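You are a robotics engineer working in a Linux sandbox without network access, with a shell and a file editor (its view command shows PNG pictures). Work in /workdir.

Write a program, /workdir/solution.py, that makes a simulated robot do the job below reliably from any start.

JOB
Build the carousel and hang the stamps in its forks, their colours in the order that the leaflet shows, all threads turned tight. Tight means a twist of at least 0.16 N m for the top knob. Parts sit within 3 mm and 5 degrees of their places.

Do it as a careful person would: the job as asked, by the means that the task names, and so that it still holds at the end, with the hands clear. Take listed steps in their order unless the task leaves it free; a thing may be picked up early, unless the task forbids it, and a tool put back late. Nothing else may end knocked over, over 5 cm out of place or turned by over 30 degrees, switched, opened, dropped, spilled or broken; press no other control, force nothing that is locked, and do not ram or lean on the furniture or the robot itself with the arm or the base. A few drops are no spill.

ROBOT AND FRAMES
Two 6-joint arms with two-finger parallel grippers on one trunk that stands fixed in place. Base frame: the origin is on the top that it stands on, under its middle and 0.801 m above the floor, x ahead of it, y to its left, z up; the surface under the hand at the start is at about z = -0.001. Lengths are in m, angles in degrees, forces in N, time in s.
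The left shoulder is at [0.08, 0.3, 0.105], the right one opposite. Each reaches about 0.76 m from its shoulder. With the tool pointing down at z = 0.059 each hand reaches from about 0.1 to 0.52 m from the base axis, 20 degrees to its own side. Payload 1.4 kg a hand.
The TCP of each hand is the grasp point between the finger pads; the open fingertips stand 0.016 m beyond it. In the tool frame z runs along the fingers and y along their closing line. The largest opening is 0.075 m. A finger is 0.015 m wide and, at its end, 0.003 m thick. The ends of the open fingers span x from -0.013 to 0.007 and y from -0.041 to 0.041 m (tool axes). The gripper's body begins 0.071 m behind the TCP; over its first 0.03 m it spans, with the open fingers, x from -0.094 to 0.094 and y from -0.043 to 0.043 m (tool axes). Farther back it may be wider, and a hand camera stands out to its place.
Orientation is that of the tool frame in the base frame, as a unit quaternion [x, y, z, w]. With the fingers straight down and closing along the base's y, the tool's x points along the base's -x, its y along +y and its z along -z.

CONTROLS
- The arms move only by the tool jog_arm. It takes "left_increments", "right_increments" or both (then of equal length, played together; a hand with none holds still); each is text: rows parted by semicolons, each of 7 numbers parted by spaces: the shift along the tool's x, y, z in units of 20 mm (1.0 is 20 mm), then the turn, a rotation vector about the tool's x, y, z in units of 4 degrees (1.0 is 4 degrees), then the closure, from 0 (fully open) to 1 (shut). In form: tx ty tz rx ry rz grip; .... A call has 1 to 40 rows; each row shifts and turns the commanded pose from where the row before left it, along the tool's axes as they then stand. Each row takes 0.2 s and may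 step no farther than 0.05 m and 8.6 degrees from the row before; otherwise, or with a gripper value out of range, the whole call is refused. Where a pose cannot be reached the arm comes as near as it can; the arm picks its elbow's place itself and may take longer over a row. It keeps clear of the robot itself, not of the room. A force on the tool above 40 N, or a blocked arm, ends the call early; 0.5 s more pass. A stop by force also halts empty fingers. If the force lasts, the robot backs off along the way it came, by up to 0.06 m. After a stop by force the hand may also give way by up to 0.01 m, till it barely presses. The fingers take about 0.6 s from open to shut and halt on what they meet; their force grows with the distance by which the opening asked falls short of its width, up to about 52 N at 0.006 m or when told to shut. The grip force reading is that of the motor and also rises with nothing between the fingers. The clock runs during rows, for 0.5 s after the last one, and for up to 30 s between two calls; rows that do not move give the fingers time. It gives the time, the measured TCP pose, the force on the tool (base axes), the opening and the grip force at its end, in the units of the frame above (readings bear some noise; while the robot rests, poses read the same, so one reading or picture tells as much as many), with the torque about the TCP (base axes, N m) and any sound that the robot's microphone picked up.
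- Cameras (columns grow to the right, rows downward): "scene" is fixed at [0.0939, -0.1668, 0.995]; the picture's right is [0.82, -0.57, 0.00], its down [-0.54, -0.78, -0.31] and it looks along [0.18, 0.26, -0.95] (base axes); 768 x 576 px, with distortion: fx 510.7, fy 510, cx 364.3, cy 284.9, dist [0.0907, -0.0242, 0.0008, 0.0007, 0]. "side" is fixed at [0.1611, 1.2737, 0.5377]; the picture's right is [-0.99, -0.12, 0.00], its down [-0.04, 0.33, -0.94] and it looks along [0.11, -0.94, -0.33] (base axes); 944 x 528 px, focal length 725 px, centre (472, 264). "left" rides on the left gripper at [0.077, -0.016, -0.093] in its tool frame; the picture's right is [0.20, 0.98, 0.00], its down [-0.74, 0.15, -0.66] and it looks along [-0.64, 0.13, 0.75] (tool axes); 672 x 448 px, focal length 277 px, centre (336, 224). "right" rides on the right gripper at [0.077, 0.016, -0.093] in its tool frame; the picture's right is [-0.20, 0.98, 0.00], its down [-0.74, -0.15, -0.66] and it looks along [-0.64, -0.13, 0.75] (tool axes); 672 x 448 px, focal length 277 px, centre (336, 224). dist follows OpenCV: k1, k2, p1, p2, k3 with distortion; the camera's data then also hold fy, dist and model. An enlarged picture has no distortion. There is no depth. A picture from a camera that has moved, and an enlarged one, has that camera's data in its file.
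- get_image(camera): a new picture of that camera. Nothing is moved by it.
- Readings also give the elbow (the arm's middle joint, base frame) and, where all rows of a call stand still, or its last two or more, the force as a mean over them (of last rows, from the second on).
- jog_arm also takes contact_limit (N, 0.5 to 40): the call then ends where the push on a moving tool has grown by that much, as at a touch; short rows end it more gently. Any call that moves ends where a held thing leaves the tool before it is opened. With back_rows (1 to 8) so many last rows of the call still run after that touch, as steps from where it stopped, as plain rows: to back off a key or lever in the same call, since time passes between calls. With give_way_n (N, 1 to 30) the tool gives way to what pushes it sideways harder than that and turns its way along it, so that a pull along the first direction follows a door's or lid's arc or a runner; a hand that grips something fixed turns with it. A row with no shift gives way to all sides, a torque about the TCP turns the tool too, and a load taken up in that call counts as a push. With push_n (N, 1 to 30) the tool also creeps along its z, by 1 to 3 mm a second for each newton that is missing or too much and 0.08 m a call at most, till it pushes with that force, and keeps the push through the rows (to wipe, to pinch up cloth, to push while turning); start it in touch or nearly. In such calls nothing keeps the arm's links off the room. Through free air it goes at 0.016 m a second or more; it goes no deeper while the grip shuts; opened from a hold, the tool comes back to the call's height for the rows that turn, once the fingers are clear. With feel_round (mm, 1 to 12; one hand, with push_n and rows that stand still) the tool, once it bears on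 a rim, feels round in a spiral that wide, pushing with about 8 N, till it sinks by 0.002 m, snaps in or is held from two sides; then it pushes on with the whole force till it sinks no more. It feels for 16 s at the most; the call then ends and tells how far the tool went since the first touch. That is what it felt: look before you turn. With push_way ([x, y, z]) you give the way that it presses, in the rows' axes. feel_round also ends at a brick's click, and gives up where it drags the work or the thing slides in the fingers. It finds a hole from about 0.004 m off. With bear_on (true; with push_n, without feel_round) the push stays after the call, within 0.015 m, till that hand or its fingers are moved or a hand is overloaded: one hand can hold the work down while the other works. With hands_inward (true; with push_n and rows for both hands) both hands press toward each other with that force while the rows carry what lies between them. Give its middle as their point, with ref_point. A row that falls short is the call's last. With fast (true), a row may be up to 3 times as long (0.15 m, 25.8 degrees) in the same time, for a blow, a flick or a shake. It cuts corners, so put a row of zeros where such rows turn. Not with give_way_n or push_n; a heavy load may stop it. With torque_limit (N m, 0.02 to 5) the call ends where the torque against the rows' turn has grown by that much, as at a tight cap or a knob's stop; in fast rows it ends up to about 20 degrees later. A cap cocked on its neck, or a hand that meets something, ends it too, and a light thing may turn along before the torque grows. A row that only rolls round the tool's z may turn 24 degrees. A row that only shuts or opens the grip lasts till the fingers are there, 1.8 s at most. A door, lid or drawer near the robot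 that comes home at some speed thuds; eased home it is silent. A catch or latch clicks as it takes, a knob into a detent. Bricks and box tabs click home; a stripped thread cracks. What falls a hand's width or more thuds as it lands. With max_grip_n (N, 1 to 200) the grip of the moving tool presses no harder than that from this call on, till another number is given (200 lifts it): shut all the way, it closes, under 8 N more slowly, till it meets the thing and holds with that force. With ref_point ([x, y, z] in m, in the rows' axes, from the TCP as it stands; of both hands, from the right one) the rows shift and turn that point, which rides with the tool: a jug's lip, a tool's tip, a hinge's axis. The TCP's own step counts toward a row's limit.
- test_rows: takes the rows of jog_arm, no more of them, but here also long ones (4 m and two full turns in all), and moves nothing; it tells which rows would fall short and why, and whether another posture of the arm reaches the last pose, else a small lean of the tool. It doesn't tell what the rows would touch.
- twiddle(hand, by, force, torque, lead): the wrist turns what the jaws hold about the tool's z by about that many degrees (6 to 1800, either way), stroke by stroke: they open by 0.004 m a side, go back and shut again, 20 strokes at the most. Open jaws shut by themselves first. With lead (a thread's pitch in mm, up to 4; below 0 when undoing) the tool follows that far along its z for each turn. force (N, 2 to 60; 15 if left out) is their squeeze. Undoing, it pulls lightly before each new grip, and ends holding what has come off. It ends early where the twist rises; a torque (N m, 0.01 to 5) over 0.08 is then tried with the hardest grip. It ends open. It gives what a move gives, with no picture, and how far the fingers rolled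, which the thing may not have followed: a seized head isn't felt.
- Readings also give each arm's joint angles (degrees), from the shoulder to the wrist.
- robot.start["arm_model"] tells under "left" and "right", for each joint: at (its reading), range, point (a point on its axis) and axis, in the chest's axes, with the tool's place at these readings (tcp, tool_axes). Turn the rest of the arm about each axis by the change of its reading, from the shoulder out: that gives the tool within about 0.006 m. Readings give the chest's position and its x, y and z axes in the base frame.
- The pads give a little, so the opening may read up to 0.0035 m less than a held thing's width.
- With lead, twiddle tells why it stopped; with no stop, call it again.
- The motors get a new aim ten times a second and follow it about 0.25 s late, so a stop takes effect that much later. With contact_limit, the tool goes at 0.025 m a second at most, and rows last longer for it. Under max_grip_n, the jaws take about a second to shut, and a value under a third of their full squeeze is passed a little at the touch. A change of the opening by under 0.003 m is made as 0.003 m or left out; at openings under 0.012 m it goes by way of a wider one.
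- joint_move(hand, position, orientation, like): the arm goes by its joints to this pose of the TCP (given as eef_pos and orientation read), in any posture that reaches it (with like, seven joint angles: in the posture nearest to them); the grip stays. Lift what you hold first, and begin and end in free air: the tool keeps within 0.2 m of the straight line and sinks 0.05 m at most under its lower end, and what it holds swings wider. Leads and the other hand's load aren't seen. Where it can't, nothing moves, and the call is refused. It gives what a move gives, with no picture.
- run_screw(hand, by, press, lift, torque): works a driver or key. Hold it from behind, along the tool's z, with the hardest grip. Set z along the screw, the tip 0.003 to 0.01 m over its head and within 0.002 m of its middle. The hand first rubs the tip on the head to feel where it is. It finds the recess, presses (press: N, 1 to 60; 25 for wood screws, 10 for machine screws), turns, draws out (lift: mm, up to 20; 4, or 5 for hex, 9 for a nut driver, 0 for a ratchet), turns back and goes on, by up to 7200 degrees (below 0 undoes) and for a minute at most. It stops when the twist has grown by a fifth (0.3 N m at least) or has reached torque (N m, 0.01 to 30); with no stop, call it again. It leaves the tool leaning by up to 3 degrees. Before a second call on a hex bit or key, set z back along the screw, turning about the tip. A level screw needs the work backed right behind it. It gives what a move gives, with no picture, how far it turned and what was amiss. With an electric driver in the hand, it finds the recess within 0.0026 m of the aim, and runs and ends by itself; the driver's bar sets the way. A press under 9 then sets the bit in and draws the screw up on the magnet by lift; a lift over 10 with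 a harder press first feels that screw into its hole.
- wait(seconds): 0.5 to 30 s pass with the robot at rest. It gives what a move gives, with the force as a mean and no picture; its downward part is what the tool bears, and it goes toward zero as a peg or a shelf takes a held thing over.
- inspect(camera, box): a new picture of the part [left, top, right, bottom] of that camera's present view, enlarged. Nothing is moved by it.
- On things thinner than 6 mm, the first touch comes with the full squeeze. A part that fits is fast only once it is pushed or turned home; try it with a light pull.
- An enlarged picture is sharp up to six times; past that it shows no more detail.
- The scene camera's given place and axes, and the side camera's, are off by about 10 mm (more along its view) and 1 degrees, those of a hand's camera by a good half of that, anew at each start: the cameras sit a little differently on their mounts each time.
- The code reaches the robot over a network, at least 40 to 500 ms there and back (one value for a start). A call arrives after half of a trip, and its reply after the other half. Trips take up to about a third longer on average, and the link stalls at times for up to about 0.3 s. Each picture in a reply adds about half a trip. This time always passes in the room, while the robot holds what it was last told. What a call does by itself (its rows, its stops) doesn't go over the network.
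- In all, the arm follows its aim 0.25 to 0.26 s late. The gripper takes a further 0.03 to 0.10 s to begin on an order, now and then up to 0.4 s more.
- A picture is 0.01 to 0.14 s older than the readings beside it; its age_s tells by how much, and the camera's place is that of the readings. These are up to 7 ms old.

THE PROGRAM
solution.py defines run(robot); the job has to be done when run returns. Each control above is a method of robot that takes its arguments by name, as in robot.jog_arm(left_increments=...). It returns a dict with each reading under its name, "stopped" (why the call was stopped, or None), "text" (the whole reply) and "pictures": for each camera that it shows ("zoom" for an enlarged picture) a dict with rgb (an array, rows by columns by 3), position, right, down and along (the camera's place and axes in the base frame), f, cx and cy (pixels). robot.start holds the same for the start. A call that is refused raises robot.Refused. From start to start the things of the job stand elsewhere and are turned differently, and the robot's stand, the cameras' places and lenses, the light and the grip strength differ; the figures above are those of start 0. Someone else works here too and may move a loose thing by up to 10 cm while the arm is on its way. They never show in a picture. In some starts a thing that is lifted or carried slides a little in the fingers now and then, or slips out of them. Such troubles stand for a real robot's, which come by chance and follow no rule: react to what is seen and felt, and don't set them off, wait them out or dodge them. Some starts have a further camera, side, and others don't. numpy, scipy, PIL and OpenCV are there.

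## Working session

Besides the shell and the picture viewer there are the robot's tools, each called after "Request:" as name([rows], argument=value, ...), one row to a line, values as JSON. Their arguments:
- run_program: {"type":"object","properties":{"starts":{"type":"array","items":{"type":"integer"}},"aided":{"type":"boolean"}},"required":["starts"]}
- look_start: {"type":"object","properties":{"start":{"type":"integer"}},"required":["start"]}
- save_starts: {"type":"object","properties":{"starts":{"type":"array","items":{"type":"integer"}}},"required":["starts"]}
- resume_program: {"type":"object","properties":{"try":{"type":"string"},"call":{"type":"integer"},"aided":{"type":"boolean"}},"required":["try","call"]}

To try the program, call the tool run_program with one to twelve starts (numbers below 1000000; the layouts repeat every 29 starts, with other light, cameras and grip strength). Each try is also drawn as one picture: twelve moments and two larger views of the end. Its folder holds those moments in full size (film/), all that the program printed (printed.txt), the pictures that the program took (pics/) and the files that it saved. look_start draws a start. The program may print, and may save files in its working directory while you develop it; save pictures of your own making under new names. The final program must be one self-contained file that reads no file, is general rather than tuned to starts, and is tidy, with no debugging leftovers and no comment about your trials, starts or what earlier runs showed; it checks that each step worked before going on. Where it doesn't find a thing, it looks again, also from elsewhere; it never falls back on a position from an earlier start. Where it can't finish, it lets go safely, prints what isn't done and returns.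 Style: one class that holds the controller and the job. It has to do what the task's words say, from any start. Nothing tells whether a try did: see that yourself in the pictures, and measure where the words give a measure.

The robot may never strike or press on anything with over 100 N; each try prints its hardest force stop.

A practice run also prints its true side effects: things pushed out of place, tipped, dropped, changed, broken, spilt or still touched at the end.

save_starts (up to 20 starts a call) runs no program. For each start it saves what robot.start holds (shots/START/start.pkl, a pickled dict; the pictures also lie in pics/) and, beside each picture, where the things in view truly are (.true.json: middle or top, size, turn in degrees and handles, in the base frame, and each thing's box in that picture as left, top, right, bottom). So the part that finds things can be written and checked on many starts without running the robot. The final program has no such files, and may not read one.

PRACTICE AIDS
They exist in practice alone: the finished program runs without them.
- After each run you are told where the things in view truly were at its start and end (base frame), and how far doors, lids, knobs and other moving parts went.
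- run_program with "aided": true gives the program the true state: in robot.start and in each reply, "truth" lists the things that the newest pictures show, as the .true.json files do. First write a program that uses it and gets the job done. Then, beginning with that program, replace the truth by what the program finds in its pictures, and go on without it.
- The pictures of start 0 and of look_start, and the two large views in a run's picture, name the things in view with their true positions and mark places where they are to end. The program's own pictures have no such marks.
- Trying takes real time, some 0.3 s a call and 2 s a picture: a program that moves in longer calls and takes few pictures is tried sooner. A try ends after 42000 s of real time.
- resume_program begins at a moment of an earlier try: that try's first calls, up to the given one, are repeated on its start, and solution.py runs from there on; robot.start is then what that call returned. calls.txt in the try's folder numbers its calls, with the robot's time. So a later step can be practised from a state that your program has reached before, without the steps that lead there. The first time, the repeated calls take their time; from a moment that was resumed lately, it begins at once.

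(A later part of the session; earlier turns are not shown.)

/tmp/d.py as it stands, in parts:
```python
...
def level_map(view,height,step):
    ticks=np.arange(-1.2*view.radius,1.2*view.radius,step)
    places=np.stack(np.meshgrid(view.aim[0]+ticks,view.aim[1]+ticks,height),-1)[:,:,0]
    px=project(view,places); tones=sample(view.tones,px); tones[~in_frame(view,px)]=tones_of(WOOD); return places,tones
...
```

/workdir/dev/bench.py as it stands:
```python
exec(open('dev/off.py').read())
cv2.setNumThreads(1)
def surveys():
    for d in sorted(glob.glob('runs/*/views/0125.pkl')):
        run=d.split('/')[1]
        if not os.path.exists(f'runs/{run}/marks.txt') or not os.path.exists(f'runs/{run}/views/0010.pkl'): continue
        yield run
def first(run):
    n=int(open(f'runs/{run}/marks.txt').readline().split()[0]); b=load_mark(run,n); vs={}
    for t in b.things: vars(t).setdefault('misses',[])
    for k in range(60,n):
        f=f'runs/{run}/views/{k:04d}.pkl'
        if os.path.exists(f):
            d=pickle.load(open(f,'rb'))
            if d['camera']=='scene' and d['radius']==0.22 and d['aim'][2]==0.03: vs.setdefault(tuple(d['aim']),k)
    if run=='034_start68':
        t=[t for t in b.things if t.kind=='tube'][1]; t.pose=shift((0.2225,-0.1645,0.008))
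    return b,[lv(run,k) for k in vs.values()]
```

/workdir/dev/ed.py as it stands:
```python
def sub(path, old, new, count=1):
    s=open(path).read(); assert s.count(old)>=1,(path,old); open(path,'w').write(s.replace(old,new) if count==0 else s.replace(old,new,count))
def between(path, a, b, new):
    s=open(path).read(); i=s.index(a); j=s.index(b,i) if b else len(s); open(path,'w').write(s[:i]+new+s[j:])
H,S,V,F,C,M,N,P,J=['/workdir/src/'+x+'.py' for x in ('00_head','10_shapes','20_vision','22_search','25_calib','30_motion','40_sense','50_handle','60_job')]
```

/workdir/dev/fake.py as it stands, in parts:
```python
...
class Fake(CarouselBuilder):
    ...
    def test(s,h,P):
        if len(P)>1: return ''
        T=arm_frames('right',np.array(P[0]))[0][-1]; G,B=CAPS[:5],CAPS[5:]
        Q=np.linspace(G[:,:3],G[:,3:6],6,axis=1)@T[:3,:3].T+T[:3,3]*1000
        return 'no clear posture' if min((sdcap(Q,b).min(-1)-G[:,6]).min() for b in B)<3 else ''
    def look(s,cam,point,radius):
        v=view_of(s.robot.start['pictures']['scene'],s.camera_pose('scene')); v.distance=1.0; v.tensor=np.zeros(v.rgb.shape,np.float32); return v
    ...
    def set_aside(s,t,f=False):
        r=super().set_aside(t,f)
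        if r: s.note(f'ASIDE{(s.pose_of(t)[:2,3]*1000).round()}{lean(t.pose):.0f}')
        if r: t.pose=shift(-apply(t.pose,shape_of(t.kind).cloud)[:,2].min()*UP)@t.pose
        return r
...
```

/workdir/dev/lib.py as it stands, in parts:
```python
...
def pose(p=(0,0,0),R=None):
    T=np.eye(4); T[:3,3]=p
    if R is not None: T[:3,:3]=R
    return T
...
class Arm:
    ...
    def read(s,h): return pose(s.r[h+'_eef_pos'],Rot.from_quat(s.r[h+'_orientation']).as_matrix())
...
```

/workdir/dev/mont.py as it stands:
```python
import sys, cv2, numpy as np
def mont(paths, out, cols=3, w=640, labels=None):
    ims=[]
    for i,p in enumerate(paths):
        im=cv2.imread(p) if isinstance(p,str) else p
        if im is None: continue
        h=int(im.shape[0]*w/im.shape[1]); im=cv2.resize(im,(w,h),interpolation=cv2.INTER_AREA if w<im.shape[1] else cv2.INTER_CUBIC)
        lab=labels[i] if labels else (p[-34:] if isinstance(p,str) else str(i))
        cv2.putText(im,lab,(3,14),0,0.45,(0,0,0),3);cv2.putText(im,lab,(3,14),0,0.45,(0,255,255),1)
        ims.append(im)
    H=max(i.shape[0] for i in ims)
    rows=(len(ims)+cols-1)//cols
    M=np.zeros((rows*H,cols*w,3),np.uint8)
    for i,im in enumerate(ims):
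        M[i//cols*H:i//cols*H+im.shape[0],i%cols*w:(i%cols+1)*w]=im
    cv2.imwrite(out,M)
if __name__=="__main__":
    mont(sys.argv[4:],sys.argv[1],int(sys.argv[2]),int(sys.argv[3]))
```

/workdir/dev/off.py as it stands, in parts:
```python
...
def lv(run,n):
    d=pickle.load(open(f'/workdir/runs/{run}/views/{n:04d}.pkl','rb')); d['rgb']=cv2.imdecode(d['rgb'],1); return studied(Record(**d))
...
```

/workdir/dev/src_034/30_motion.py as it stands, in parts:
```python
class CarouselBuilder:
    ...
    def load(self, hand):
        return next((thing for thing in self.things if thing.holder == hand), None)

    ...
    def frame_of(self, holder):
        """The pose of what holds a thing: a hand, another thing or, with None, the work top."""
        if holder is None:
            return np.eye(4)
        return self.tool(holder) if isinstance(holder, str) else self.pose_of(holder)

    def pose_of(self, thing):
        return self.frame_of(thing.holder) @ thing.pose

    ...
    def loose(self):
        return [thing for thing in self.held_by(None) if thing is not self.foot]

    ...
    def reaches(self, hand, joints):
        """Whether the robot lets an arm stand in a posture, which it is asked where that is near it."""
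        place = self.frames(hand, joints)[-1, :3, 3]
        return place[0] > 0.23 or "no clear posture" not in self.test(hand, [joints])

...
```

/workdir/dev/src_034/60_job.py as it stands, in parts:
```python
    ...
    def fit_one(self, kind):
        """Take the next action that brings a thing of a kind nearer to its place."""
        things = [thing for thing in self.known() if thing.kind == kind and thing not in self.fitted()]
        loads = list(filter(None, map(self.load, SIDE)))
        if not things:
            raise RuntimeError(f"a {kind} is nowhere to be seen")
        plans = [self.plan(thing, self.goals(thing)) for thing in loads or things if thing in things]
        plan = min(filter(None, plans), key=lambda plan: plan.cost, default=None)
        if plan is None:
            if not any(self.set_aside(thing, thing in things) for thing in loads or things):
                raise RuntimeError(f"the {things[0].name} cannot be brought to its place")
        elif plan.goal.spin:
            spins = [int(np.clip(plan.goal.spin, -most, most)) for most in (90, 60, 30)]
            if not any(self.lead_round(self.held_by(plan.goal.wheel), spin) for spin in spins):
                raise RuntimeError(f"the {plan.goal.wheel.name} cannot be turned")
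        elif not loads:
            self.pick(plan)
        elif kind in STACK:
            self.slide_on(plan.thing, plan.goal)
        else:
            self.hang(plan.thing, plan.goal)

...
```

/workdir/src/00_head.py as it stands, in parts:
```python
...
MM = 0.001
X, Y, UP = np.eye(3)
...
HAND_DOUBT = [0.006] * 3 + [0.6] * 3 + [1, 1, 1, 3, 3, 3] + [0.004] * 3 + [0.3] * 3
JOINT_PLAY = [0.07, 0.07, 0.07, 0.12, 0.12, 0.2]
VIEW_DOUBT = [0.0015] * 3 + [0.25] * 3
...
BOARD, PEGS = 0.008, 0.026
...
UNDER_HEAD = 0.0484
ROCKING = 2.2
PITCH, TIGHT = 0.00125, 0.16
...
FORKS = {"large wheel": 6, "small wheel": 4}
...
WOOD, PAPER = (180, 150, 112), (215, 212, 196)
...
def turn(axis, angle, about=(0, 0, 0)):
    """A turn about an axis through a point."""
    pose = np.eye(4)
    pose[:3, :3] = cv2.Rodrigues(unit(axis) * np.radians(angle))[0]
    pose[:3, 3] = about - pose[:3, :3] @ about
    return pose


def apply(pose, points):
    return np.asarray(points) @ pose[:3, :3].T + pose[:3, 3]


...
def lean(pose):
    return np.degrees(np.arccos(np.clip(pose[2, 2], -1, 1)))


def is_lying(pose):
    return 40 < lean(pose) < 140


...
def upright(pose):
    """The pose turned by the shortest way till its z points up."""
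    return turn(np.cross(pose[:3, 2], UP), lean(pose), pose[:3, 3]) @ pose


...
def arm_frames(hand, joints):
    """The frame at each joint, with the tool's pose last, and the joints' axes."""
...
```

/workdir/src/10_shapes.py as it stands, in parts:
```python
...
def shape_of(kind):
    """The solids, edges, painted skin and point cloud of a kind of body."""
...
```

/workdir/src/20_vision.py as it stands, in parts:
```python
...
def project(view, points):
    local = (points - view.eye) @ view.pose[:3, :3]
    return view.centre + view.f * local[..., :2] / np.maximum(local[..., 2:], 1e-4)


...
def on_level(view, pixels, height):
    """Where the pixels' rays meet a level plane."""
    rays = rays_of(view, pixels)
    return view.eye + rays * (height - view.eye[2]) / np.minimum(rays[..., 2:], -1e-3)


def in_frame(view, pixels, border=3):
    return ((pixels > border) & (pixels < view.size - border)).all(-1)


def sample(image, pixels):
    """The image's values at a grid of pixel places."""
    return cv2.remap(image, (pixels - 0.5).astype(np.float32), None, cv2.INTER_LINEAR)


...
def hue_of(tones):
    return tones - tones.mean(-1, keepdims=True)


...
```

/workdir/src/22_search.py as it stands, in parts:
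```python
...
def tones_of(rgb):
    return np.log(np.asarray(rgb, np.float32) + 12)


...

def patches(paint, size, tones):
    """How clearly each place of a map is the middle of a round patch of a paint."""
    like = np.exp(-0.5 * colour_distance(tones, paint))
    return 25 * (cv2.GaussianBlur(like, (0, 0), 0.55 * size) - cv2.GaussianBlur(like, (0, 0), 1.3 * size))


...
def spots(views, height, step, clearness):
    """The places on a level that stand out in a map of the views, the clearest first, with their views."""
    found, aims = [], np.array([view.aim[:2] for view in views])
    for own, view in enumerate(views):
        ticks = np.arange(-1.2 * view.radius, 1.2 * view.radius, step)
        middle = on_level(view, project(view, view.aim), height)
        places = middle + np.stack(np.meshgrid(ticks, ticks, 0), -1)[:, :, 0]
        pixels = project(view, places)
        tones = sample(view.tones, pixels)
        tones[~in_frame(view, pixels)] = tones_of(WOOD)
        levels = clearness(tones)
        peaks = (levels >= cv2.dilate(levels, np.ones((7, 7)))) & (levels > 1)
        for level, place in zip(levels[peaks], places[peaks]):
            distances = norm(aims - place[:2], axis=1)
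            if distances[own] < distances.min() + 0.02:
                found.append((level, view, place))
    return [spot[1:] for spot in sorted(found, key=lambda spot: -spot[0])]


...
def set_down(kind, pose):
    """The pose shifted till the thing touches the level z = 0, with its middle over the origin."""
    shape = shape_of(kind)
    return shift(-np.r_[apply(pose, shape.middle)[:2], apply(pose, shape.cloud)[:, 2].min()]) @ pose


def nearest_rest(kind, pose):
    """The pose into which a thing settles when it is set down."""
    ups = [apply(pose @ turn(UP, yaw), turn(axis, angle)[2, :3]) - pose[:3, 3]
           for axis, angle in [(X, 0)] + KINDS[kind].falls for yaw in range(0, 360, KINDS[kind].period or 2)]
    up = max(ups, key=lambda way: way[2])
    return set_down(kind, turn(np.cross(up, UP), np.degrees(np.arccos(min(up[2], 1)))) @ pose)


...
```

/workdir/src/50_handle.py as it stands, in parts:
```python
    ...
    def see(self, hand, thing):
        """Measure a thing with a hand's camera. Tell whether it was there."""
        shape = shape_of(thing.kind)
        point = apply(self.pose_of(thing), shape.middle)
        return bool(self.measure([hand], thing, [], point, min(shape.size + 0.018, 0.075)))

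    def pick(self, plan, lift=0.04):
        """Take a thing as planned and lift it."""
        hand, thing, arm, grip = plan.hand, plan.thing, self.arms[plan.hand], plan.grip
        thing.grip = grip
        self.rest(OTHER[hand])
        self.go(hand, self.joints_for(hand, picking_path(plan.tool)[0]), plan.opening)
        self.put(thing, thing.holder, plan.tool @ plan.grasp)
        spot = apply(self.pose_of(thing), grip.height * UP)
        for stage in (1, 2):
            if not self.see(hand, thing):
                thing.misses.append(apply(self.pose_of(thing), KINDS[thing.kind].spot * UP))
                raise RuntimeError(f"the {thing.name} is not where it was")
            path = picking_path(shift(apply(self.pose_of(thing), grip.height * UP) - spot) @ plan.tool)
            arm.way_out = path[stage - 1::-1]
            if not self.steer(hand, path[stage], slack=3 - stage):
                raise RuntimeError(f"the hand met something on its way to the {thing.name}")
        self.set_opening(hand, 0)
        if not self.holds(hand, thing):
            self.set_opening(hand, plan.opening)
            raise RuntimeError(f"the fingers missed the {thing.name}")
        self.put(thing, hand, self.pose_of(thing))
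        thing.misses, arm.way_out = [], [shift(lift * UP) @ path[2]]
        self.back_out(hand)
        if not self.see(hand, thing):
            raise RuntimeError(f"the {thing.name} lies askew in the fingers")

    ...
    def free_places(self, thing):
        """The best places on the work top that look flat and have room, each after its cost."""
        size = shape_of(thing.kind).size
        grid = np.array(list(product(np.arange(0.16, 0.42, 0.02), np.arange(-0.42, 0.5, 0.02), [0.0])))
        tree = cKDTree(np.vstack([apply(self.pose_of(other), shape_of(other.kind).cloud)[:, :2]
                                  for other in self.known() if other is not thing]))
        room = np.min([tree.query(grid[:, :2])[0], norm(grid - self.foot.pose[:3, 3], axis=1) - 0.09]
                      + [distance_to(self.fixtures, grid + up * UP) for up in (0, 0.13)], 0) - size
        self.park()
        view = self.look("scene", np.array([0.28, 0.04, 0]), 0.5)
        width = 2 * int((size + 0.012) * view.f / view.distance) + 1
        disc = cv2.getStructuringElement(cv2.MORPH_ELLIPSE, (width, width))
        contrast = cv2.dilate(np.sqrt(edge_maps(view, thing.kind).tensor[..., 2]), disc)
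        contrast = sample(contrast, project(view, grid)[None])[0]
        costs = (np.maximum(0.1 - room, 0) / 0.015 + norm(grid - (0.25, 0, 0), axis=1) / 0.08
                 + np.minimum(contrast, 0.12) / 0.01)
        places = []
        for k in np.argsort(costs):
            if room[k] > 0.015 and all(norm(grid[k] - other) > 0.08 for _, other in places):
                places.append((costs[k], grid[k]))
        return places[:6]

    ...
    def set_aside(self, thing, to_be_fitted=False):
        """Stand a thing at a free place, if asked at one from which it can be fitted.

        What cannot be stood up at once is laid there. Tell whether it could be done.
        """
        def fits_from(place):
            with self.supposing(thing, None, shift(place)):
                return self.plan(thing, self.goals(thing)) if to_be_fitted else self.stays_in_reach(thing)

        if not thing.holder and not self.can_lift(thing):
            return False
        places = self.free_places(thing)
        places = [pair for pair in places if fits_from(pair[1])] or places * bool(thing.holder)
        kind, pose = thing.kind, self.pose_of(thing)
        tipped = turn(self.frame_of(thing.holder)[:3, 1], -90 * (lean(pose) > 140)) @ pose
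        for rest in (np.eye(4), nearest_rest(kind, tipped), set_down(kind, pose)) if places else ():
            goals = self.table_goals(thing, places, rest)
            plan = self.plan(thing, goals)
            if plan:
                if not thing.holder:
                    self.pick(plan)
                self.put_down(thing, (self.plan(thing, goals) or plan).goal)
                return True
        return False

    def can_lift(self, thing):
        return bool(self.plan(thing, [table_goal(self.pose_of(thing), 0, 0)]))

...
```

```bash
cd /workdir; grep -av "find " runs/034_start67/log.txt | awk -F'[][ ]' '{ if ($2+0>0) n=$2+0; if (n>=790 && n<=1480) print }' | cut -c1-150; grep -a "find green" runs/034_start67/log.txt | tail -4; sed -i '/^FIX=/d' dev/fake.py; cat dev/fake.py dev/F; ls runs/034_start67/film
```

```text
[792 t818 c104] SOUND inject SLIP blu [266, 422, 51]
Looking again: the blue stamp slipped out of the fingers.
[798 t828 c105]  turn large wheel 0
[799 t828 c106]  shows red stamp True [0.64]
[799 t828 c106]  shows orange stamp True [0.77]
[799 t828 c106]  shows black stamp True [0.76]
[905 t846 c128] PICK blue stamp left cost 19.9 grip 10/16 pick 22/14 place -138/23 [192. 404.  35.] [214. -22.  31.] 0
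[909 t893 c128]  see blue stamp [0.78] [-1.   0.9 -1.5 -0.1 -0.1 -0.3]
[911 t896 c128]  see blue stamp [0.77] [ 1.1  0.4 -0.6 -0.1  0.1 -0.6]
[917 t903 c129]  see blue stamp [0.81] [-0.7 -0.6  1.4  6.   3.8  3.4]
[917 t903 c129] PUT DOWN blue stamp [266.  22.  31.] 100
[920 t910 c129]  see blue stamp [0.84] [-0.2  0.   0.2  0.7  0.4  0.3]
[929 t921 c129]  see blue stamp [0.74] [-1.2  0.5  0.1 -0.7 -0.8 -0. ]
[947 t933 c131] PICK blue stamp right cost 15.9 grip 60/16 pick 40/40 place -111/59 [214. -21.  26.] [ 320. -300.    8.] 0
[951 t948 c131]  see blue stamp [0.79] [ 1.7  4.6 -0.3  1.1 -0.1  0.1]
[953 t950 c132]  see blue stamp [0.75] [ 1.3 -0.2  0.5 -0.3  0.3 -0.2]
[957 t956 c132]  see blue stamp [0.8] [-1.3 -1.1  0.4 -0.3 -0.  -0.4]
[957 t956 c132] PUT DOWN blue stamp [ 320. -300.    8.] 0
[960 t963 c132]  see blue stamp [0.78] [ 0.6  0.2  0.5  0.1 -0.4 -0.5]
[972 t978 c132]  see blue stamp [0.76] [-0.2  0.7  0.6 -0.1 -0.3  0.3]
[1113 t987 c145] PICK teal stamp left cost 13.7 grip 60/16 pick 87/27 place 47/37 [222. 304.  19.] [263.  25.  23.] 0
[1117 t1044 c145]  see teal stamp [0.77] [ 0.2  0.3 -1.8  0.3 -0.3 -0.1]
[1121 t1049 c145]  see teal stamp [0.75] [ 1.3  1.4 -0.3  0.1  0.   0.3]
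[1126 t1055 c146]  see teal stamp [0.76] [ 0.5 -0.7  0.4  0.2  0.6 -0.7]
[1126 t1055 c146] PUT DOWN teal stamp [263.  25.  23.] 92
[1129 t1064 c146]  see teal stamp [0.84] [-0.   0.1  0.2 -0.2  0.4 -0.1]
[1136 t1073 c146]  see teal stamp [0.8] [ 0.5 -1.4 -5.  -0.7 -0.9 -3.2]
[1163 t1086 c147] PICK teal stamp right cost 17.0 grip 60/16 pick 44/40 place -41/52 [219. -23.  26.] [160. -80.   8.] 0
[1167 t1102 c147]  see teal stamp [0.74] [ 1.2  4.5 -0.7  0.9  0.4  0. ]
[1169 t1105 c147]  see teal stamp [0.86] [-0.3  0.5  0.4 -0.1  0.4  0.1]
[1176 t1114 c147]  see teal stamp [0.8] [-1.5 -1.   0.8 -0.7 -0.3  0.4]
[1176 t1114 c148] PUT DOWN teal stamp [160. -80.   8.] 0
[1177 t1114 c148] SOUND inject SLIP tea [263, 25, 61]
Looking again: the teal stamp slipped out of the fingers.
[1183 t1128 c149]  turn large wheel 0
[1184 t1128 c149]  shows red stamp True [0.66]
[1184 t1128 c149]  shows orange stamp True [0.79]
[1184 t1128 c149]  shows black stamp True [0.76]
[1230 t1144 c154] PICK teal stamp right cost 17.3 grip 60/16 pick 44/40 place -50/53 [216. -25.  18.] [160. -80.   8.] 0
[1234 t1162 c155]  see teal stamp [0.73] [ 1.5  3.   6.  -0.3  0.1 -0.4]
[1236 t1165 c155]  see teal stamp [0.86] [ 0.1 -1.6  0.9 -0.4  0.7 -0.2]
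[1240 t1170 c155]  see teal stamp [0.83] [-1.5 -1.2  0.8 -0.1 -0.1  0.2]
[1240 t1170 c155] PUT DOWN teal stamp [160. -80.   8.] 0
[1243 t1177 c155]  see teal stamp [0.8] [-0.   0.3 -0.3 -0.  -0.7 -0.7]
[1252 t1189 c155]  see teal stamp [0.11] [0. 0. 0. 0. 0. 0.]
Looking again: the teal stamp did not stay where it was put.
[1255 t1197 c156]  turn large wheel 0
[1256 t1197 c157]  shows red stamp True [0.66]
[1256 t1197 c157]  shows orange stamp True [0.79]
[1256 t1197 c157]  shows black stamp True [0.77]
[1459 t1213 c180] PICK teal stamp right cost 13.6 grip 60/16 pick -44/27 place -44/27 [101. -30.  19.] [264. -24.  23.] 0
[1463 t1293 c180]  see teal stamp [0.75] [ 0.8  0.7 -1.4  1.  -0.4  0.4]
[1465 t1296 c180]  see teal stamp [0.74] [ 0.6 -0.3 -0.3  0.1 -0.   0.1]
[1469 t1301 c180]  see teal stamp [0.77] [-0.5  0.6  0.4 -1.1  1.5  0. ]
[1469 t1301 c180] PUT DOWN teal stamp [264. -24.  23.] 92
[1472 t1304 c180]  see teal stamp [0.74] [ 0.2  0.5  0.5  0.1  0.2 -0.1]
[1901 t1702 c285] find green stamp True (array([281.51, 544.67,  14.95]), 88)
[1930 t1724 c293] find green stamp False False
[1962 t1744 c302] find green stamp False False
[1994 t1765 c311] find green stamp False False
exec(open('/workdir/dev/off.py').read())
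import json,traceback
def truth_of(st):
    out=[]
    for cam in ('scene','left','right','side'):
        for f in glob.glob(f'/workdir/shots/{st}/pics/*{cam}.true.json'):
            t=json.load(open(f))
            for x in (t if isinstance(t,list) else t.get('things',t)):
                if 'centre' in x and not any(x['centre']==y['centre'] for y in out): x.setdefault('tilt',0); x.setdefault('yaw',0); out.append(x)
    return out
CAPS=np.array([[2,13,-2,-85,34,-67,19],[-1,-21,-6,-86,-33,-60,16],[-45,-39,-90,-17,30,-82,32],[71,7,-118,96,22,-98,8],[-44,0,-100,-44,0,-190,35],[57,-362,24,58,-227,15,49],[67,-303,16,60,-300,102,61],[15,17,6,-57,-3,222,26],[7,-16,7,-6,3,68,39]],float)
def sdcap(p,c):
    a,b,r=c[:3],c[3:6],c[6]; t=np.clip(((p-a)@(b-a))/((b-a)@(b-a)),0,1); return norm(p-a-t[...,None]*(b-a),axis=-1)-r
class FR:
    class Refused(Exception): pass
class Fake(CarouselBuilder):
    verbose=False
    def __init__(s,st):
        r=FR(); r.start=pickle.load(open(f'/workdir/shots/{st}/start.pkl','rb')); super().__init__(r)
    def joints(s,h): return s.arms[h].aim if h in s.arms else posture(h,70,*WAYPOINTS[0])
    def width(s,h): return s.load(h).grip.width if s.load(h) else s.arms[h].opening
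    def holds(s,h,t): return True
    def play(s,h,postures,stride=0.035,**k):
        for p in postures:
            if joint_margin(p)<0: s.note('!range')
            s.dist+=travel(s.arms[h].aim,p); s.arms[h].aim=np.array(p)
        return True
    def measure(s,cams,thing,parts,*a): return [t for t in [thing]+parts if t]
    def take_stock(s): s.park()
    def confirm_on_rod(s,c,t): t.doubtful=False
    def test(s,h,P):
        if len(P)>1: return ''
        T=arm_frames('right',np.array(P[0]))[0][-1]; G,B=CAPS[:5],CAPS[5:]
        Q=np.linspace(G[:,:3],G[:,3:6],6,axis=1)@T[:3,:3].T+T[:3,3]*1000
        return 'no clear posture' if min((sdcap(Q,b).min(-1)-G[:,6]).min() for b in B)<3 else ''
    def look(s,cam,point,radius):
        v=view_of(s.robot.start['pictures']['scene'],s.camera_pose('scene')); v.distance=1.0; v.tensor=np.zeros(v.rgb.shape,np.float32); return v
    def screw_down(s):
        h,t,f=s.best_stroke(); s.note(f'screw:{h[0]}{t}/{f[0]-f[-1]:.0f}'); s.rest(OTHER[h]); s.go(h,s.joints_for(h,s.at_knob(f[0],t,0.03))); s.glide(h,s.at_knob(f[0],t)); s.glide(h,s.at_knob(f[0],t,0.03)); s.tight=True; s.put_on_rod(s.part('knob'),s.stack_height())
    def note(s,x):
        s.notes.append(x)
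        if s.verbose: print(x)
    def pick(s,p,*a):
        b=p.goal.pose@inv(p.grasp)
        s.note((f'~{p.goal.spin}' if a else '')+('' if p.grip.spread==SPREAD and p.grip.height==GRIPS[p.thing.kind].height else f'*{p.grip.height*1000:.0f}*')+f'{p.thing.name.split()[0][:3]}:{p.hand[0]}{p.cost:.0f}'+(f'[{wrap(bearing(p.tool[:3,1])-90):.0f}>{wrap(bearing(b[:3,1])-90):.0f}/{180-lean(b):.0f}]' if s.verbose or lean(s.pose_of(p.thing))>30 else ''))
        super().pick(p,*a)
    def set_aside(s,t,f=False):
        r=super().set_aside(t,f)
        if r: s.note(f'ASIDE{(s.pose_of(t)[:2,3]*1000).round()}{lean(t.pose):.0f}')
        if r: t.pose=shift(-apply(t.pose,shape_of(t.kind).cloud)[:,2].min()*UP)@t.pose
        return r
def make(st):
    R=[r for r in sorted(glob.glob('/workdir/runs/*_start*')) if int(r.split('start')[1])%29==st and int(r.split('/')[-1][:3])>=18 and glob.glob(r+'/mark_0[01]*.pkl')]
    if R:
        b=load_mark(R[-1].split('/')[-1],int(open(R[-1]+'/marks.txt').read().split()[0]),Fake); b.notes.append('real')
        for h in SIDE: b.arms[h].aim=parked(h)
        for t in b.loose(): t.pose=shift(max(-apply(t.pose,shape_of(t.kind).cloud)[:,2].min(),0)*UP)@t.pose
        return b
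    b=Fake(st); b.notes=[]; b.dist=0; tr=truth_of(st); names=list(STAMP_PAINTS); si=0
    z0=next(t for t in tr if t['name']=='carousel foot')['foot_top_z'][0]
    b.order={'large wheel':names[:6],'small wheel':names[6:]}; b.floor,b.caution=PEGS,0
    for t in tr:
        k=kind_of_truth(t)
        if not k: continue
        p={'tube':'steel','knob':'black'}.get(k,'bottle green')
        if 'stamp' in k: p=names[si]; si+=1
        th=b.foot if k=='foot' else b.new_thing(k,p)
        th.pose=shift(-z0*UP)@truth_pose(t)
        if k=='foot': th.pose=shift(th.pose[:3,3])
        if t['tilt']>20: lay(th,t['centre'],t['yaw'],0)
    yaw=bearing(b.part('large wheel').pose[:3,3]-b.part('small wheel').pose[:3,3])-90
    Mv=shift(b.foot.pose[:3,3])@turn(UP,np.clip(yaw,-10,10)+8)@shift((-0.373,-0.0999,0))
    b.fixtures=refix(FIX[:4]+[p@inv(Mv) for p in FIX[4:]])
    if not any(t.kind=='knob' for t in b.things): b.new_thing('knob','black').pose=shift((0.2,0.2,0))
    return b
def lay(th,c,yaw,i):
    r=turn(UP,yaw)@turn(*KINDS[th.kind].falls[i]); sh=shape_of(th.kind)
    th.pose=shift(np.r_[np.array(c[:2])-apply(r,sh.middle)[:2],-apply(r,sh.cloud)[:,2].min()])@r
def drive(b,until=None):
    b.unchecked=b.loose()
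    for _ in range(70):
        try:
            if (until and until(b)) or not b.act(): return True
        except RuntimeError as e: b.note(f'ERR({e})'); return False
        if sum(n.startswith('ASIDE') for n in b.notes)>4: return False
    return False
if __name__=='__main__' and sys.argv[0].endswith('fake.py'):
    for st in map(int,sys.argv[1:]):
        t0=time.time(); b=make(st); ok=drive(b); print(st,len(b.things),ok,f'{time.time()-t0:.0f}s',' '.join(b.notes),flush=True)
def why(b,hand,joints,obstacles,opening=None,load=None):
    frames=b.frames(hand,joints)
    if opening is None: opening=GRIPS[load.kind].width if load else b.arms[hand].opening
    balls=gripper_balls(hand,opening)
    if load:
        pts=apply(load.pose,shape_of(load.kind).cloud[::7]); balls=np.vstack([balls,np.c_[pts,np.zeros(len(pts))]])
    near,far=link_balls(frames); loc=np.vstack([far*0,balls]); balls=np.vstack([far,moved_balls(frames[-1],balls)]); c,r=balls[:,:3],balls[:,3]
    own=(cdist(c,near[:,:3])-near[:,3]).min(1)-0.005; own[:len(far)]=1
    D=dict(own=own,things=obstacles.tree.query(c)[0],arm=(cdist(c,obstacles.balls[:,:3])-obstacles.balls[:,3]).min(1)-0.01,fix=distance_to(b.fixtures,c),floor=c[:,2]-np.where(r>0,*obstacles.floors))
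    return {k:(round(1000*(v-r).min()),int((v-r).argmin()),(loc[(v-r).argmin(),:3]*1000).round().tolist()) for k,v in D.items() if (v-r).min()<0.025}
def whypick(b,t,n=3,gi=0):
    print(t.name,(apply(b.pose_of(t),GRIPS[t.kind].height*UP)*1000).round(),'axis',round(bearing(b.pose_of(t)[:3,2])),'foot',(b.foot.pose[:2,3]*1000).round())
    for hand in SIDE:
        o=b.obstacles(hand,[t],True); R=[]
        for c,op,tool,g in grasps_for(t.kind,b.pose_of(t),grips_for(t.kind,b.pose_of(t))[gi]):
            J=[b.joints_for(hand,p) for p in picking_path(tool)]
            m=min(map(joint_margin,J))
            if m<0: continue
            gaps=[b.clearance(hand,j,o,op) for j in J]
            R.append((min(min(gaps)*1000,m*1.0),wrap(bearing(tool[:3,1])-90),tool,m,gaps,J))
        for r in sorted(R,key=lambda r:-r[0])[:n]:
            k=int(np.argmin(r[4])); tool=r[2]
            print('  ',hand,'facing %.0f tilt %.0f margin %.0f'%(r[1],np.degrees(np.arcsin(-tool[2,0])),r[3]),(np.array(r[4])*1000).round(),r[5][k].round(),why(b,hand,r[5][k],o,GRIPS[t.kind].width+SPREAD))

def whyplace(b,t,n=12):
    hand=t.holder; R=[]
    for g in b.goals(t):
        tool=g.pose@inv(t.pose); P=[tool,shift(g.entry)@tool,withdrawn(tool,*g.exit)]; J=[b.joints_for(hand,p) for p in P]; m=min(map(joint_margin,J))
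        ob=obliqueness(tool,g.entry)
        if m<-5 or ob==np.inf: continue
        body=g.wheel if g.spin else b.foot
        with b.supposing(body,body.holder,b.pose_of(body)@turn(UP,g.spin)): o=b.obstacles(hand,[t],True)
        rel=GRIPS[t.kind].width+RELEASE; L=(None,t,None)
        gaps=[b.clearance(hand,j,o,rel,l) for j,l in zip(J,L)]; k=int(np.argmin(gaps))
        R.append('  spin %d facing %.0f tilt %.0f margin %.0f obl %.1f'%(g.spin,wrap(bearing(tool[:3,1])-90),180-lean(tool),m,ob)+f' {(np.array(gaps)*1000).round()} {J[k].round()} {why(b,hand,J[k],o,rel,L[k])}')
    print('\n'.join(R[:n]))
#!/bin/bash
cd /workdir; (python3 dev/fake.py 0 1 3 4 5 6 7 > /tmp/a.txt 2>&1 & python3 dev/fake.py 8 9 10 11 12 13 14 > /tmp/b.txt 2>&1; wait); cat /tmp/a.txt /tmp/b.txt
00_0s.png
01_49s.png
02_100s.png
03_170s.png
04_271s.png
05_437s.png
06_600s.png
07_780s.png
08_963s.png
09_1189s.png
10_1461s.png
11_1790s.png
```

```bash
cd /workdir; q=runs/034_start67/ov; python3 - <<'E'
exec(open('dev/off.py').read())
cv2.imwrite('/tmp/s0.png',lv('034_start67',1901).rgb[...,::-1])
E
python3 dev/mont.py /tmp/o.png 3 560 /tmp/s0.png $q/1243* $q/1252*; dev/FT 034_start67 right 1242 1252;  dev/FT 034_start67 right 959 972
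```

```text
1242 t1177.2 [0.1669, -0.0835, 0.1077] F[-0.8, 0.8, 1.8] T[-0.02, 0.1, -0.09] w0.0224 [24.1, 1.9, 0.0, 131.6, 64.5, 39.5, 67.5]
1244 t1180.1 [0.166, -0.0864, 0.0708] F[-0.5, -0.5, 1.5] T[0.03, 0.02, -0.04] w0.0224 [23.7, 8.5, 0.0, 135.1, 57.0, 39.8, 65.0]
1245 t1181.1 [0.1662, -0.0864, 0.0694] F[-0.9, 1.5, 2.5] T[0.02, 0.04, -0.06] w0.0224 [23.5, 8.8, 0.0, 135.2, 56.7, 39.8, 64.9]
1246 t1182.1 [0.1665, -0.0866, 0.0676] F[1.9, 0.5, 0.9] T[-0.03, 0.05, -0.04] w0.0224 [23.5, 9.2, 0.0, 135.3, 56.3, 39.8, 64.8]
1247 t1183.0 [0.1661, -0.0866, 0.0658] F[-0.9, -0.3, 3.0] T[-0.07, 0.01, 0.04] w0.0224 [23.5, 9.5, 0.0, 135.5, 55.8, 39.8, 64.8]
1248 t1184.0 [0.1657, -0.0863, 0.0656] F[-0.1, 0.0, 4.9] T[-0.14, -0.05, 0.04] w0.0224 [23.6, 9.6, 0.0, 135.6, 55.7, 39.6, 64.8]
1249 t1185.0 [0.1656, -0.0861, 0.0655] F[1.0, -0.9, 4.9] T[-0.16, -0.09, 0.01] w0.0224 [23.5, 9.9, 0.0, 135.8, 55.5, 39.0, 64.8]
1250 t1186.6 [0.1656, -0.0861, 0.0657] F[-0.7, -0.4, 2.1] T[-0.04, 0.0, 0.01] w0.0324 [23.5, 9.9, 0.0, 135.8, 55.6, 39.0, 64.8]
1251 t1189.0 [0.1593, -0.0801, 0.102] F[0.9, -1.2, -1.4] T[-0.02, -0.06, 0.0] w0.0324 [25.7, 3.0, 0.0, 132.6, 63.2, 39.0, 67.5]
959 t963.4 [0.3231, -0.3072, 0.102] F[-1.0, -0.5, 1.6] T[-0.01, 0.06, 0.05] w0.0224 [-36.4, 22.5, 0.0, 115.3, 78.4, 38.6, 47.6]
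961 t966.0 [0.3219, -0.3078, 0.0687] F[0.3, 0.2, 2.0] T[0.06, 0.04, -0.06] w0.0224 [-36.7, 27.5, 0.0, 117.7, 72.0, 38.7, 47.3]
962 t967.0 [0.3221, -0.3077, 0.0669] F[-0.2, 0.4, 1.6] T[0.02, 0.07, -0.02] w0.0224 [-36.6, 27.8, 0.0, 117.8, 71.6, 38.7, 47.3]
963 t968.0 [0.3221, -0.3076, 0.0648] F[0.2, 0.8, 1.9] T[0.01, 0.05, -0.01] w0.0224 [-36.6, 28.1, 0.0, 118.0, 71.1, 38.7, 47.3]
964 t969.0 [0.322, -0.3077, 0.0621] F[0.2, 0.3, 1.8] T[0.06, 0.06, 0.0] w0.0224 [-36.6, 28.5, 0.0, 118.0, 70.7, 38.7, 47.3]
965 t970.0 [0.3218, -0.3074, 0.0599] F[0.0, -0.3, 3.1] T[0.04, 0.09, -0.02] w0.0224 [-36.6, 28.8, 0.0, 118.3, 70.2, 38.7, 47.3]
966 t971.0 [0.3218, -0.3077, 0.0586] F[-0.9, 2.1, 0.6] T[0.01, 0.05, 0.04] w0.0224 [-36.6, 29.1, 0.0, 118.2, 70.1, 38.7, 47.3]
967 t972.0 [0.3222, -0.308, 0.0566] F[-1.4, 2.8, 1.1] T[0.04, 0.04, -0.02] w0.0224 [-36.7, 29.5, 0.0, 118.3, 69.7, 38.7, 47.3]
968 t972.9 [0.3221, -0.3077, 0.0555] F[-1.1, 1.0, 3.4] T[-0.08, -0.03, 0.08] w0.0224 [-36.6, 29.6, 0.0, 118.4, 69.4, 38.6, 47.3]
969 t973.9 [0.3224, -0.3076, 0.0552] F[-2.1, 1.7, 4.5] T[-0.13, 0.0, 0.01] w0.0224 [-36.7, 30.0, 0.0, 118.4, 69.6, 38.3, 47.3]
970 t975.5 [0.3224, -0.3076, 0.0557] F[-0.6, 0.1, -0.5] T[0.01, 0.0, -0.05] w0.0324 [-36.7, 30.0, 0.0, 118.4, 69.7, 38.2, 47.3]
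971 t977.9 [0.3241, -0.2976, 0.0927] F[0.7, -0.9, -2.7] T[-0.06, -0.02, 0.05] w0.0324 [-34.8, 23.5, 0.0, 117.5, 75.4, 37.1, 49.4]
```

View /tmp/o.png

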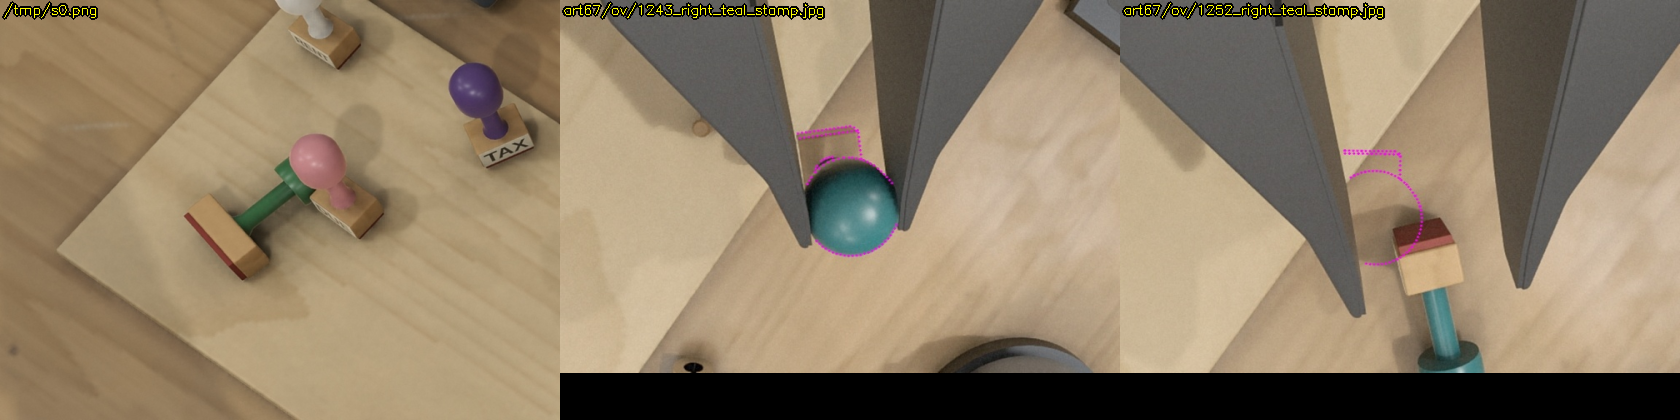

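```bash
cd /workdir; cat > /tmp/i.py <<'E'
exec(open('dev/bench.py').read())
ims=[]
for run in ['034_start67','034_start63','034_start58','022_start36','022_start37','029_start42']:
    b,views=first(run)
    xs,ys=np.arange(0.46,0.1,-0.002),np.arange(0.56,-0.48,-0.002)
    P=np.stack(np.meshgrid(xs,ys,0.004,indexing='ij'),-1)[:,:,0]
    k=np.argmin([norm(P-v.aim,axis=-1) for v in views],0); T=np.zeros(P.shape,np.float32)
    for i,v in enumerate(views): T[k==i]=sample(tones_of(cv2.GaussianBlur(v.rgb,(0,0),1)),project(v,P))[k==i]
    G=cv2.GaussianBlur(T,(0,0),1.5); g=np.sqrt((cv2.Sobel(G,-1,1,0)**2+cv2.Sobel(G,-1,0,1)**2).sum(2))/8
    Hh=hue_of(G); h=np.sqrt((cv2.Sobel(Hh,-1,1,0)**2+cv2.Sobel(Hh,-1,0,1)**2).sum(2))/8
    ims.append(np.hstack([np.clip(np.exp(T)-12,0,255)[...,::-1],np.dstack([np.clip(g/0.06*255,0,255)]*3),np.dstack([np.clip(h/0.012*255,0,255)]*3)]))
cv2.imwrite('/tmp/o.png',np.vstack(ims))
E
python3 /tmp/i.py
```

```text
[ WARN:0@1.037] global loadsave.cpp:1063 imwrite_ Unsupported depth image for selected encoder is fallbacked to CV_8U.
```

View /tmp/o.png

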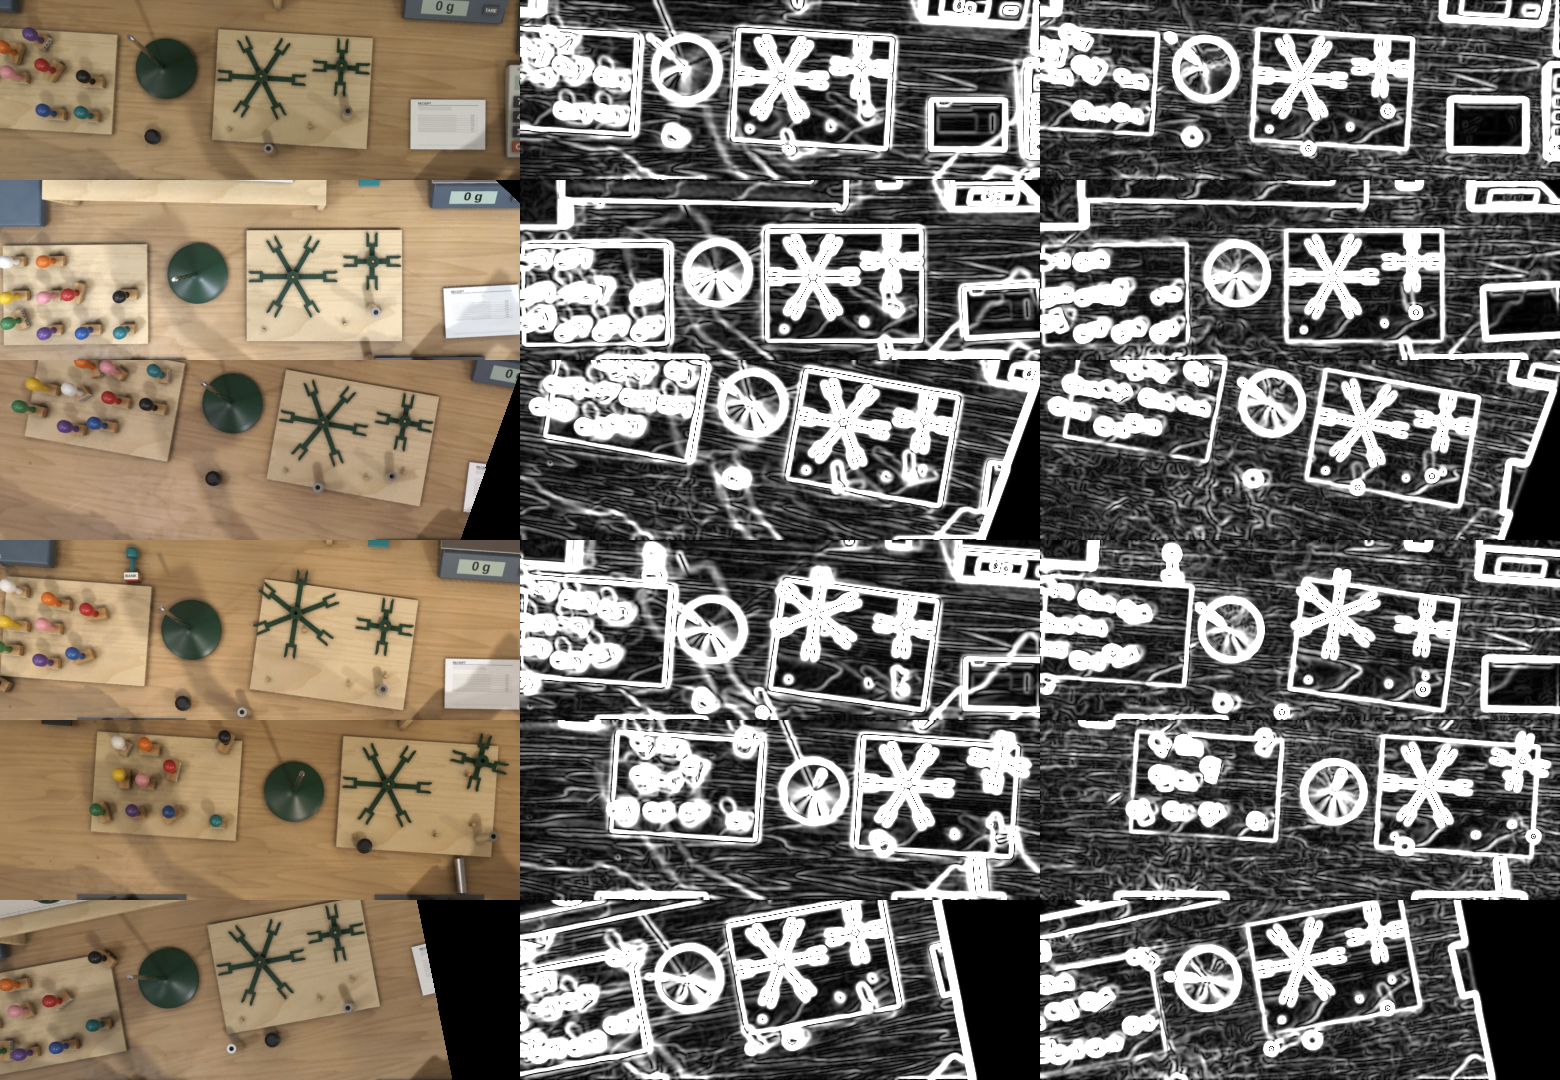

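```bash
cd /workdir; cat > /tmp/e.py <<'E'
exec(open('dev/ed.py').read())
sub(F,'''        ticks = np.arange(-1.2 * view.radius, 1.2 * view.radius, step)
        middle = on_level(view, project(view, view.aim), height)
        places = middle + np.stack(np.meshgrid(ticks, ticks, 0), -1)[:, :, 0]
        pixels = project(view, places)
        tones = sample(view.tones, pixels)
        tones[~in_frame(view, pixels)] = tones_of(WOOD)
''','''        places, tones = level_map(view, height, step)
''')
sub(F,'def patches(','''def level_map(view, height, step):
    """A grid of places on a level, and the tones that the view has there."""
    ticks = np.arange(-1.2 * view.radius, 1.2 * view.radius, step)
    middle = on_level(view, project(view, view.aim), height)
    places = middle + np.stack(np.meshgrid(ticks, ticks, 0), -1)[:, :, 0]
    pixels = project(view, places)
    tones = sample(view.tones, pixels)
    tones[~in_frame(view, pixels)] = tones_of(WOOD)
    return places, tones


def uneven_places(view):
    """The places that are not bare wood, or where both hue and shade change, as at a board's edge."""
    def slope(image):
        return norm(np.gradient(cv2.GaussianBlur(image, (0, 0), 1.3), axis=(0, 1)), axis=(0, 3))

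    places, tones = level_map(view, BOARD / 2, 2 * MM)
    edges = (slope(tones) > 0.03) & (slope(hue_of(tones)) > 0.006)
    other = norm(hue_of(tones - tones_of(WOOD)), axis=2) > 0.17
    return places[edges | other | ~in_frame(view, project(view, places))]


def patches(''')
between(P,'''        view = self.look("scene", np.array([0.28, 0.04, 0]), 0.5)''','''        places = []
''','''        uneven = uneven_places(self.look("scene", np.array([0.28, 0.04, 0]), 0.45))
        flat = cKDTree(uneven[::3]).query(grid)[0]
        costs = (np.maximum(0.1 - room, 0) / 0.015 + norm(grid - (0.25, 0, 0), axis=1) / 0.08
                 + np.maximum(size + 0.02 - flat, 0) / 0.004 + 20 * (flat < 0.022))
''')
sub(P,'''        tipped = turn(self.frame_of(thing.holder)[:3, 1], -90 * (lean(pose) > 140)) @ pose
        for rest in (np.eye(4), nearest_rest(kind, tipped), set_down(kind, pose)) if places else ():
''','''        tipped = turn(self.frame_of(thing.holder)[:3, 1], -90 * (lean(pose) > 140)) @ pose
        rests = [np.eye(4), nearest_rest(kind, tipped), set_down(kind, pose)]
        if kind == "knob" and is_lying(pose):
            rests.insert(1, set_down(kind, turn(np.cross(UP, pose[:3, 2]), RIGHTING) @ upright(pose)))
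        for rest in rests if places else ():
''')
sub(H,'ROCKING = 2.2','ROCKING, RIGHTING = 2.2, 15')
sub(P,'''        if not self.see(hand, thing):
            raise RuntimeError(f"the {thing.name} did not stay''','''        if lean(thing.pose) < 2 * RIGHTING:
            thing.pose = upright(thing.pose)
        if not self.see(hand, thing):
            raise RuntimeError(f"the {thing.name} did not stay''')
sub(P,'''    def can_lift(''','''    def make_room(self, thing):
        """Set aside the nearest neighbour that may be in the way of lifting a thing. Tell if one was."""
        def gap(other):
            places = [apply(self.pose_of(one), shape_of(one.kind).middle) for one in (thing, other)]
            return norm(places[0] - places[1])

        others = [other for other in self.loose()
                  if other.pose is not None and other is not thing and other.kind not in FORKS]
        return not thing.holder and any(self.set_aside(other) for other in sorted(others, key=gap)
                                        if gap(other) < 0.12)

    def can_lift(''')
sub(J,'''            if not any(self.set_aside(thing, thing in things) for thing in loads or things):
''','''            moved = any(self.set_aside(thing, thing in things) for thing in loads or things)
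            if not (moved or any(map(self.make_room, loads or things))):
''')
sub(M,'''self.test(hand, [joints])''','''self.test(hand, joints + np.outer((0, 1), SAG))''')
sub(H,'JOINT_PLAY = ','SAG = [0, 1, 0, 0, 0, 0]\nJOINT_PLAY = ')
sub('dev/fake.py',"        if len(P)>1: return ''\n        T=arm_frames('right',np.array(P[0]))","        if len(P)>2: return ''\n        T=arm_frames('right',np.array(P[-1]))")
sub('dev/fake.py',"v.distance=1.0; v.tensor=np.zeros(v.rgb.shape,np.float32); return v","v.distance=1.0; v.aim=point; v.radius=radius; v.tones=np.zeros(v.rgb.shape,np.float32)+tones_of(WOOD); return v")
E
python3 /tmp/e.py; cat > /tmp/i.py <<'E'
exec(open('dev/bench.py').read())
ims=[]
for run in ['034_start67','034_start63','034_start58','022_start36','022_start35','034_start59','034_start68','021_start34']:
    for f in sorted(glob.glob(f'runs/{run}/views/*.pkl'))[::-1]:
        d=pickle.load(open(f,'rb'))
        if d['radius']==0.5: break
    v=lv(run,int(f[-8:-4])); U=uneven_places(v)
    xs,ys=np.arange(0.46,0.1,-0.0015),np.arange(0.56,-0.48,-0.0015)
    P=np.stack(np.meshgrid(xs,ys,0.004,indexing='ij'),-1)[:,:,0]; im=sample(v.rgb,project(v,P))[...,::-1].copy(); D=cKDTree(U[::3]).query(P)[0]
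    im[(D<0.002)]=im[D<0.002]//2+np.uint8([0,0,120]); im[D>0.022]=im[D>0.022]//4*3+np.uint8([0,60,0]); ims.append(im)
cv2.imwrite('/tmp/o.png',np.hstack([np.vstack(ims[:4]),np.vstack(ims[4:])]))
E
python3 /tmp/i.py
```

```text
(no output)
```

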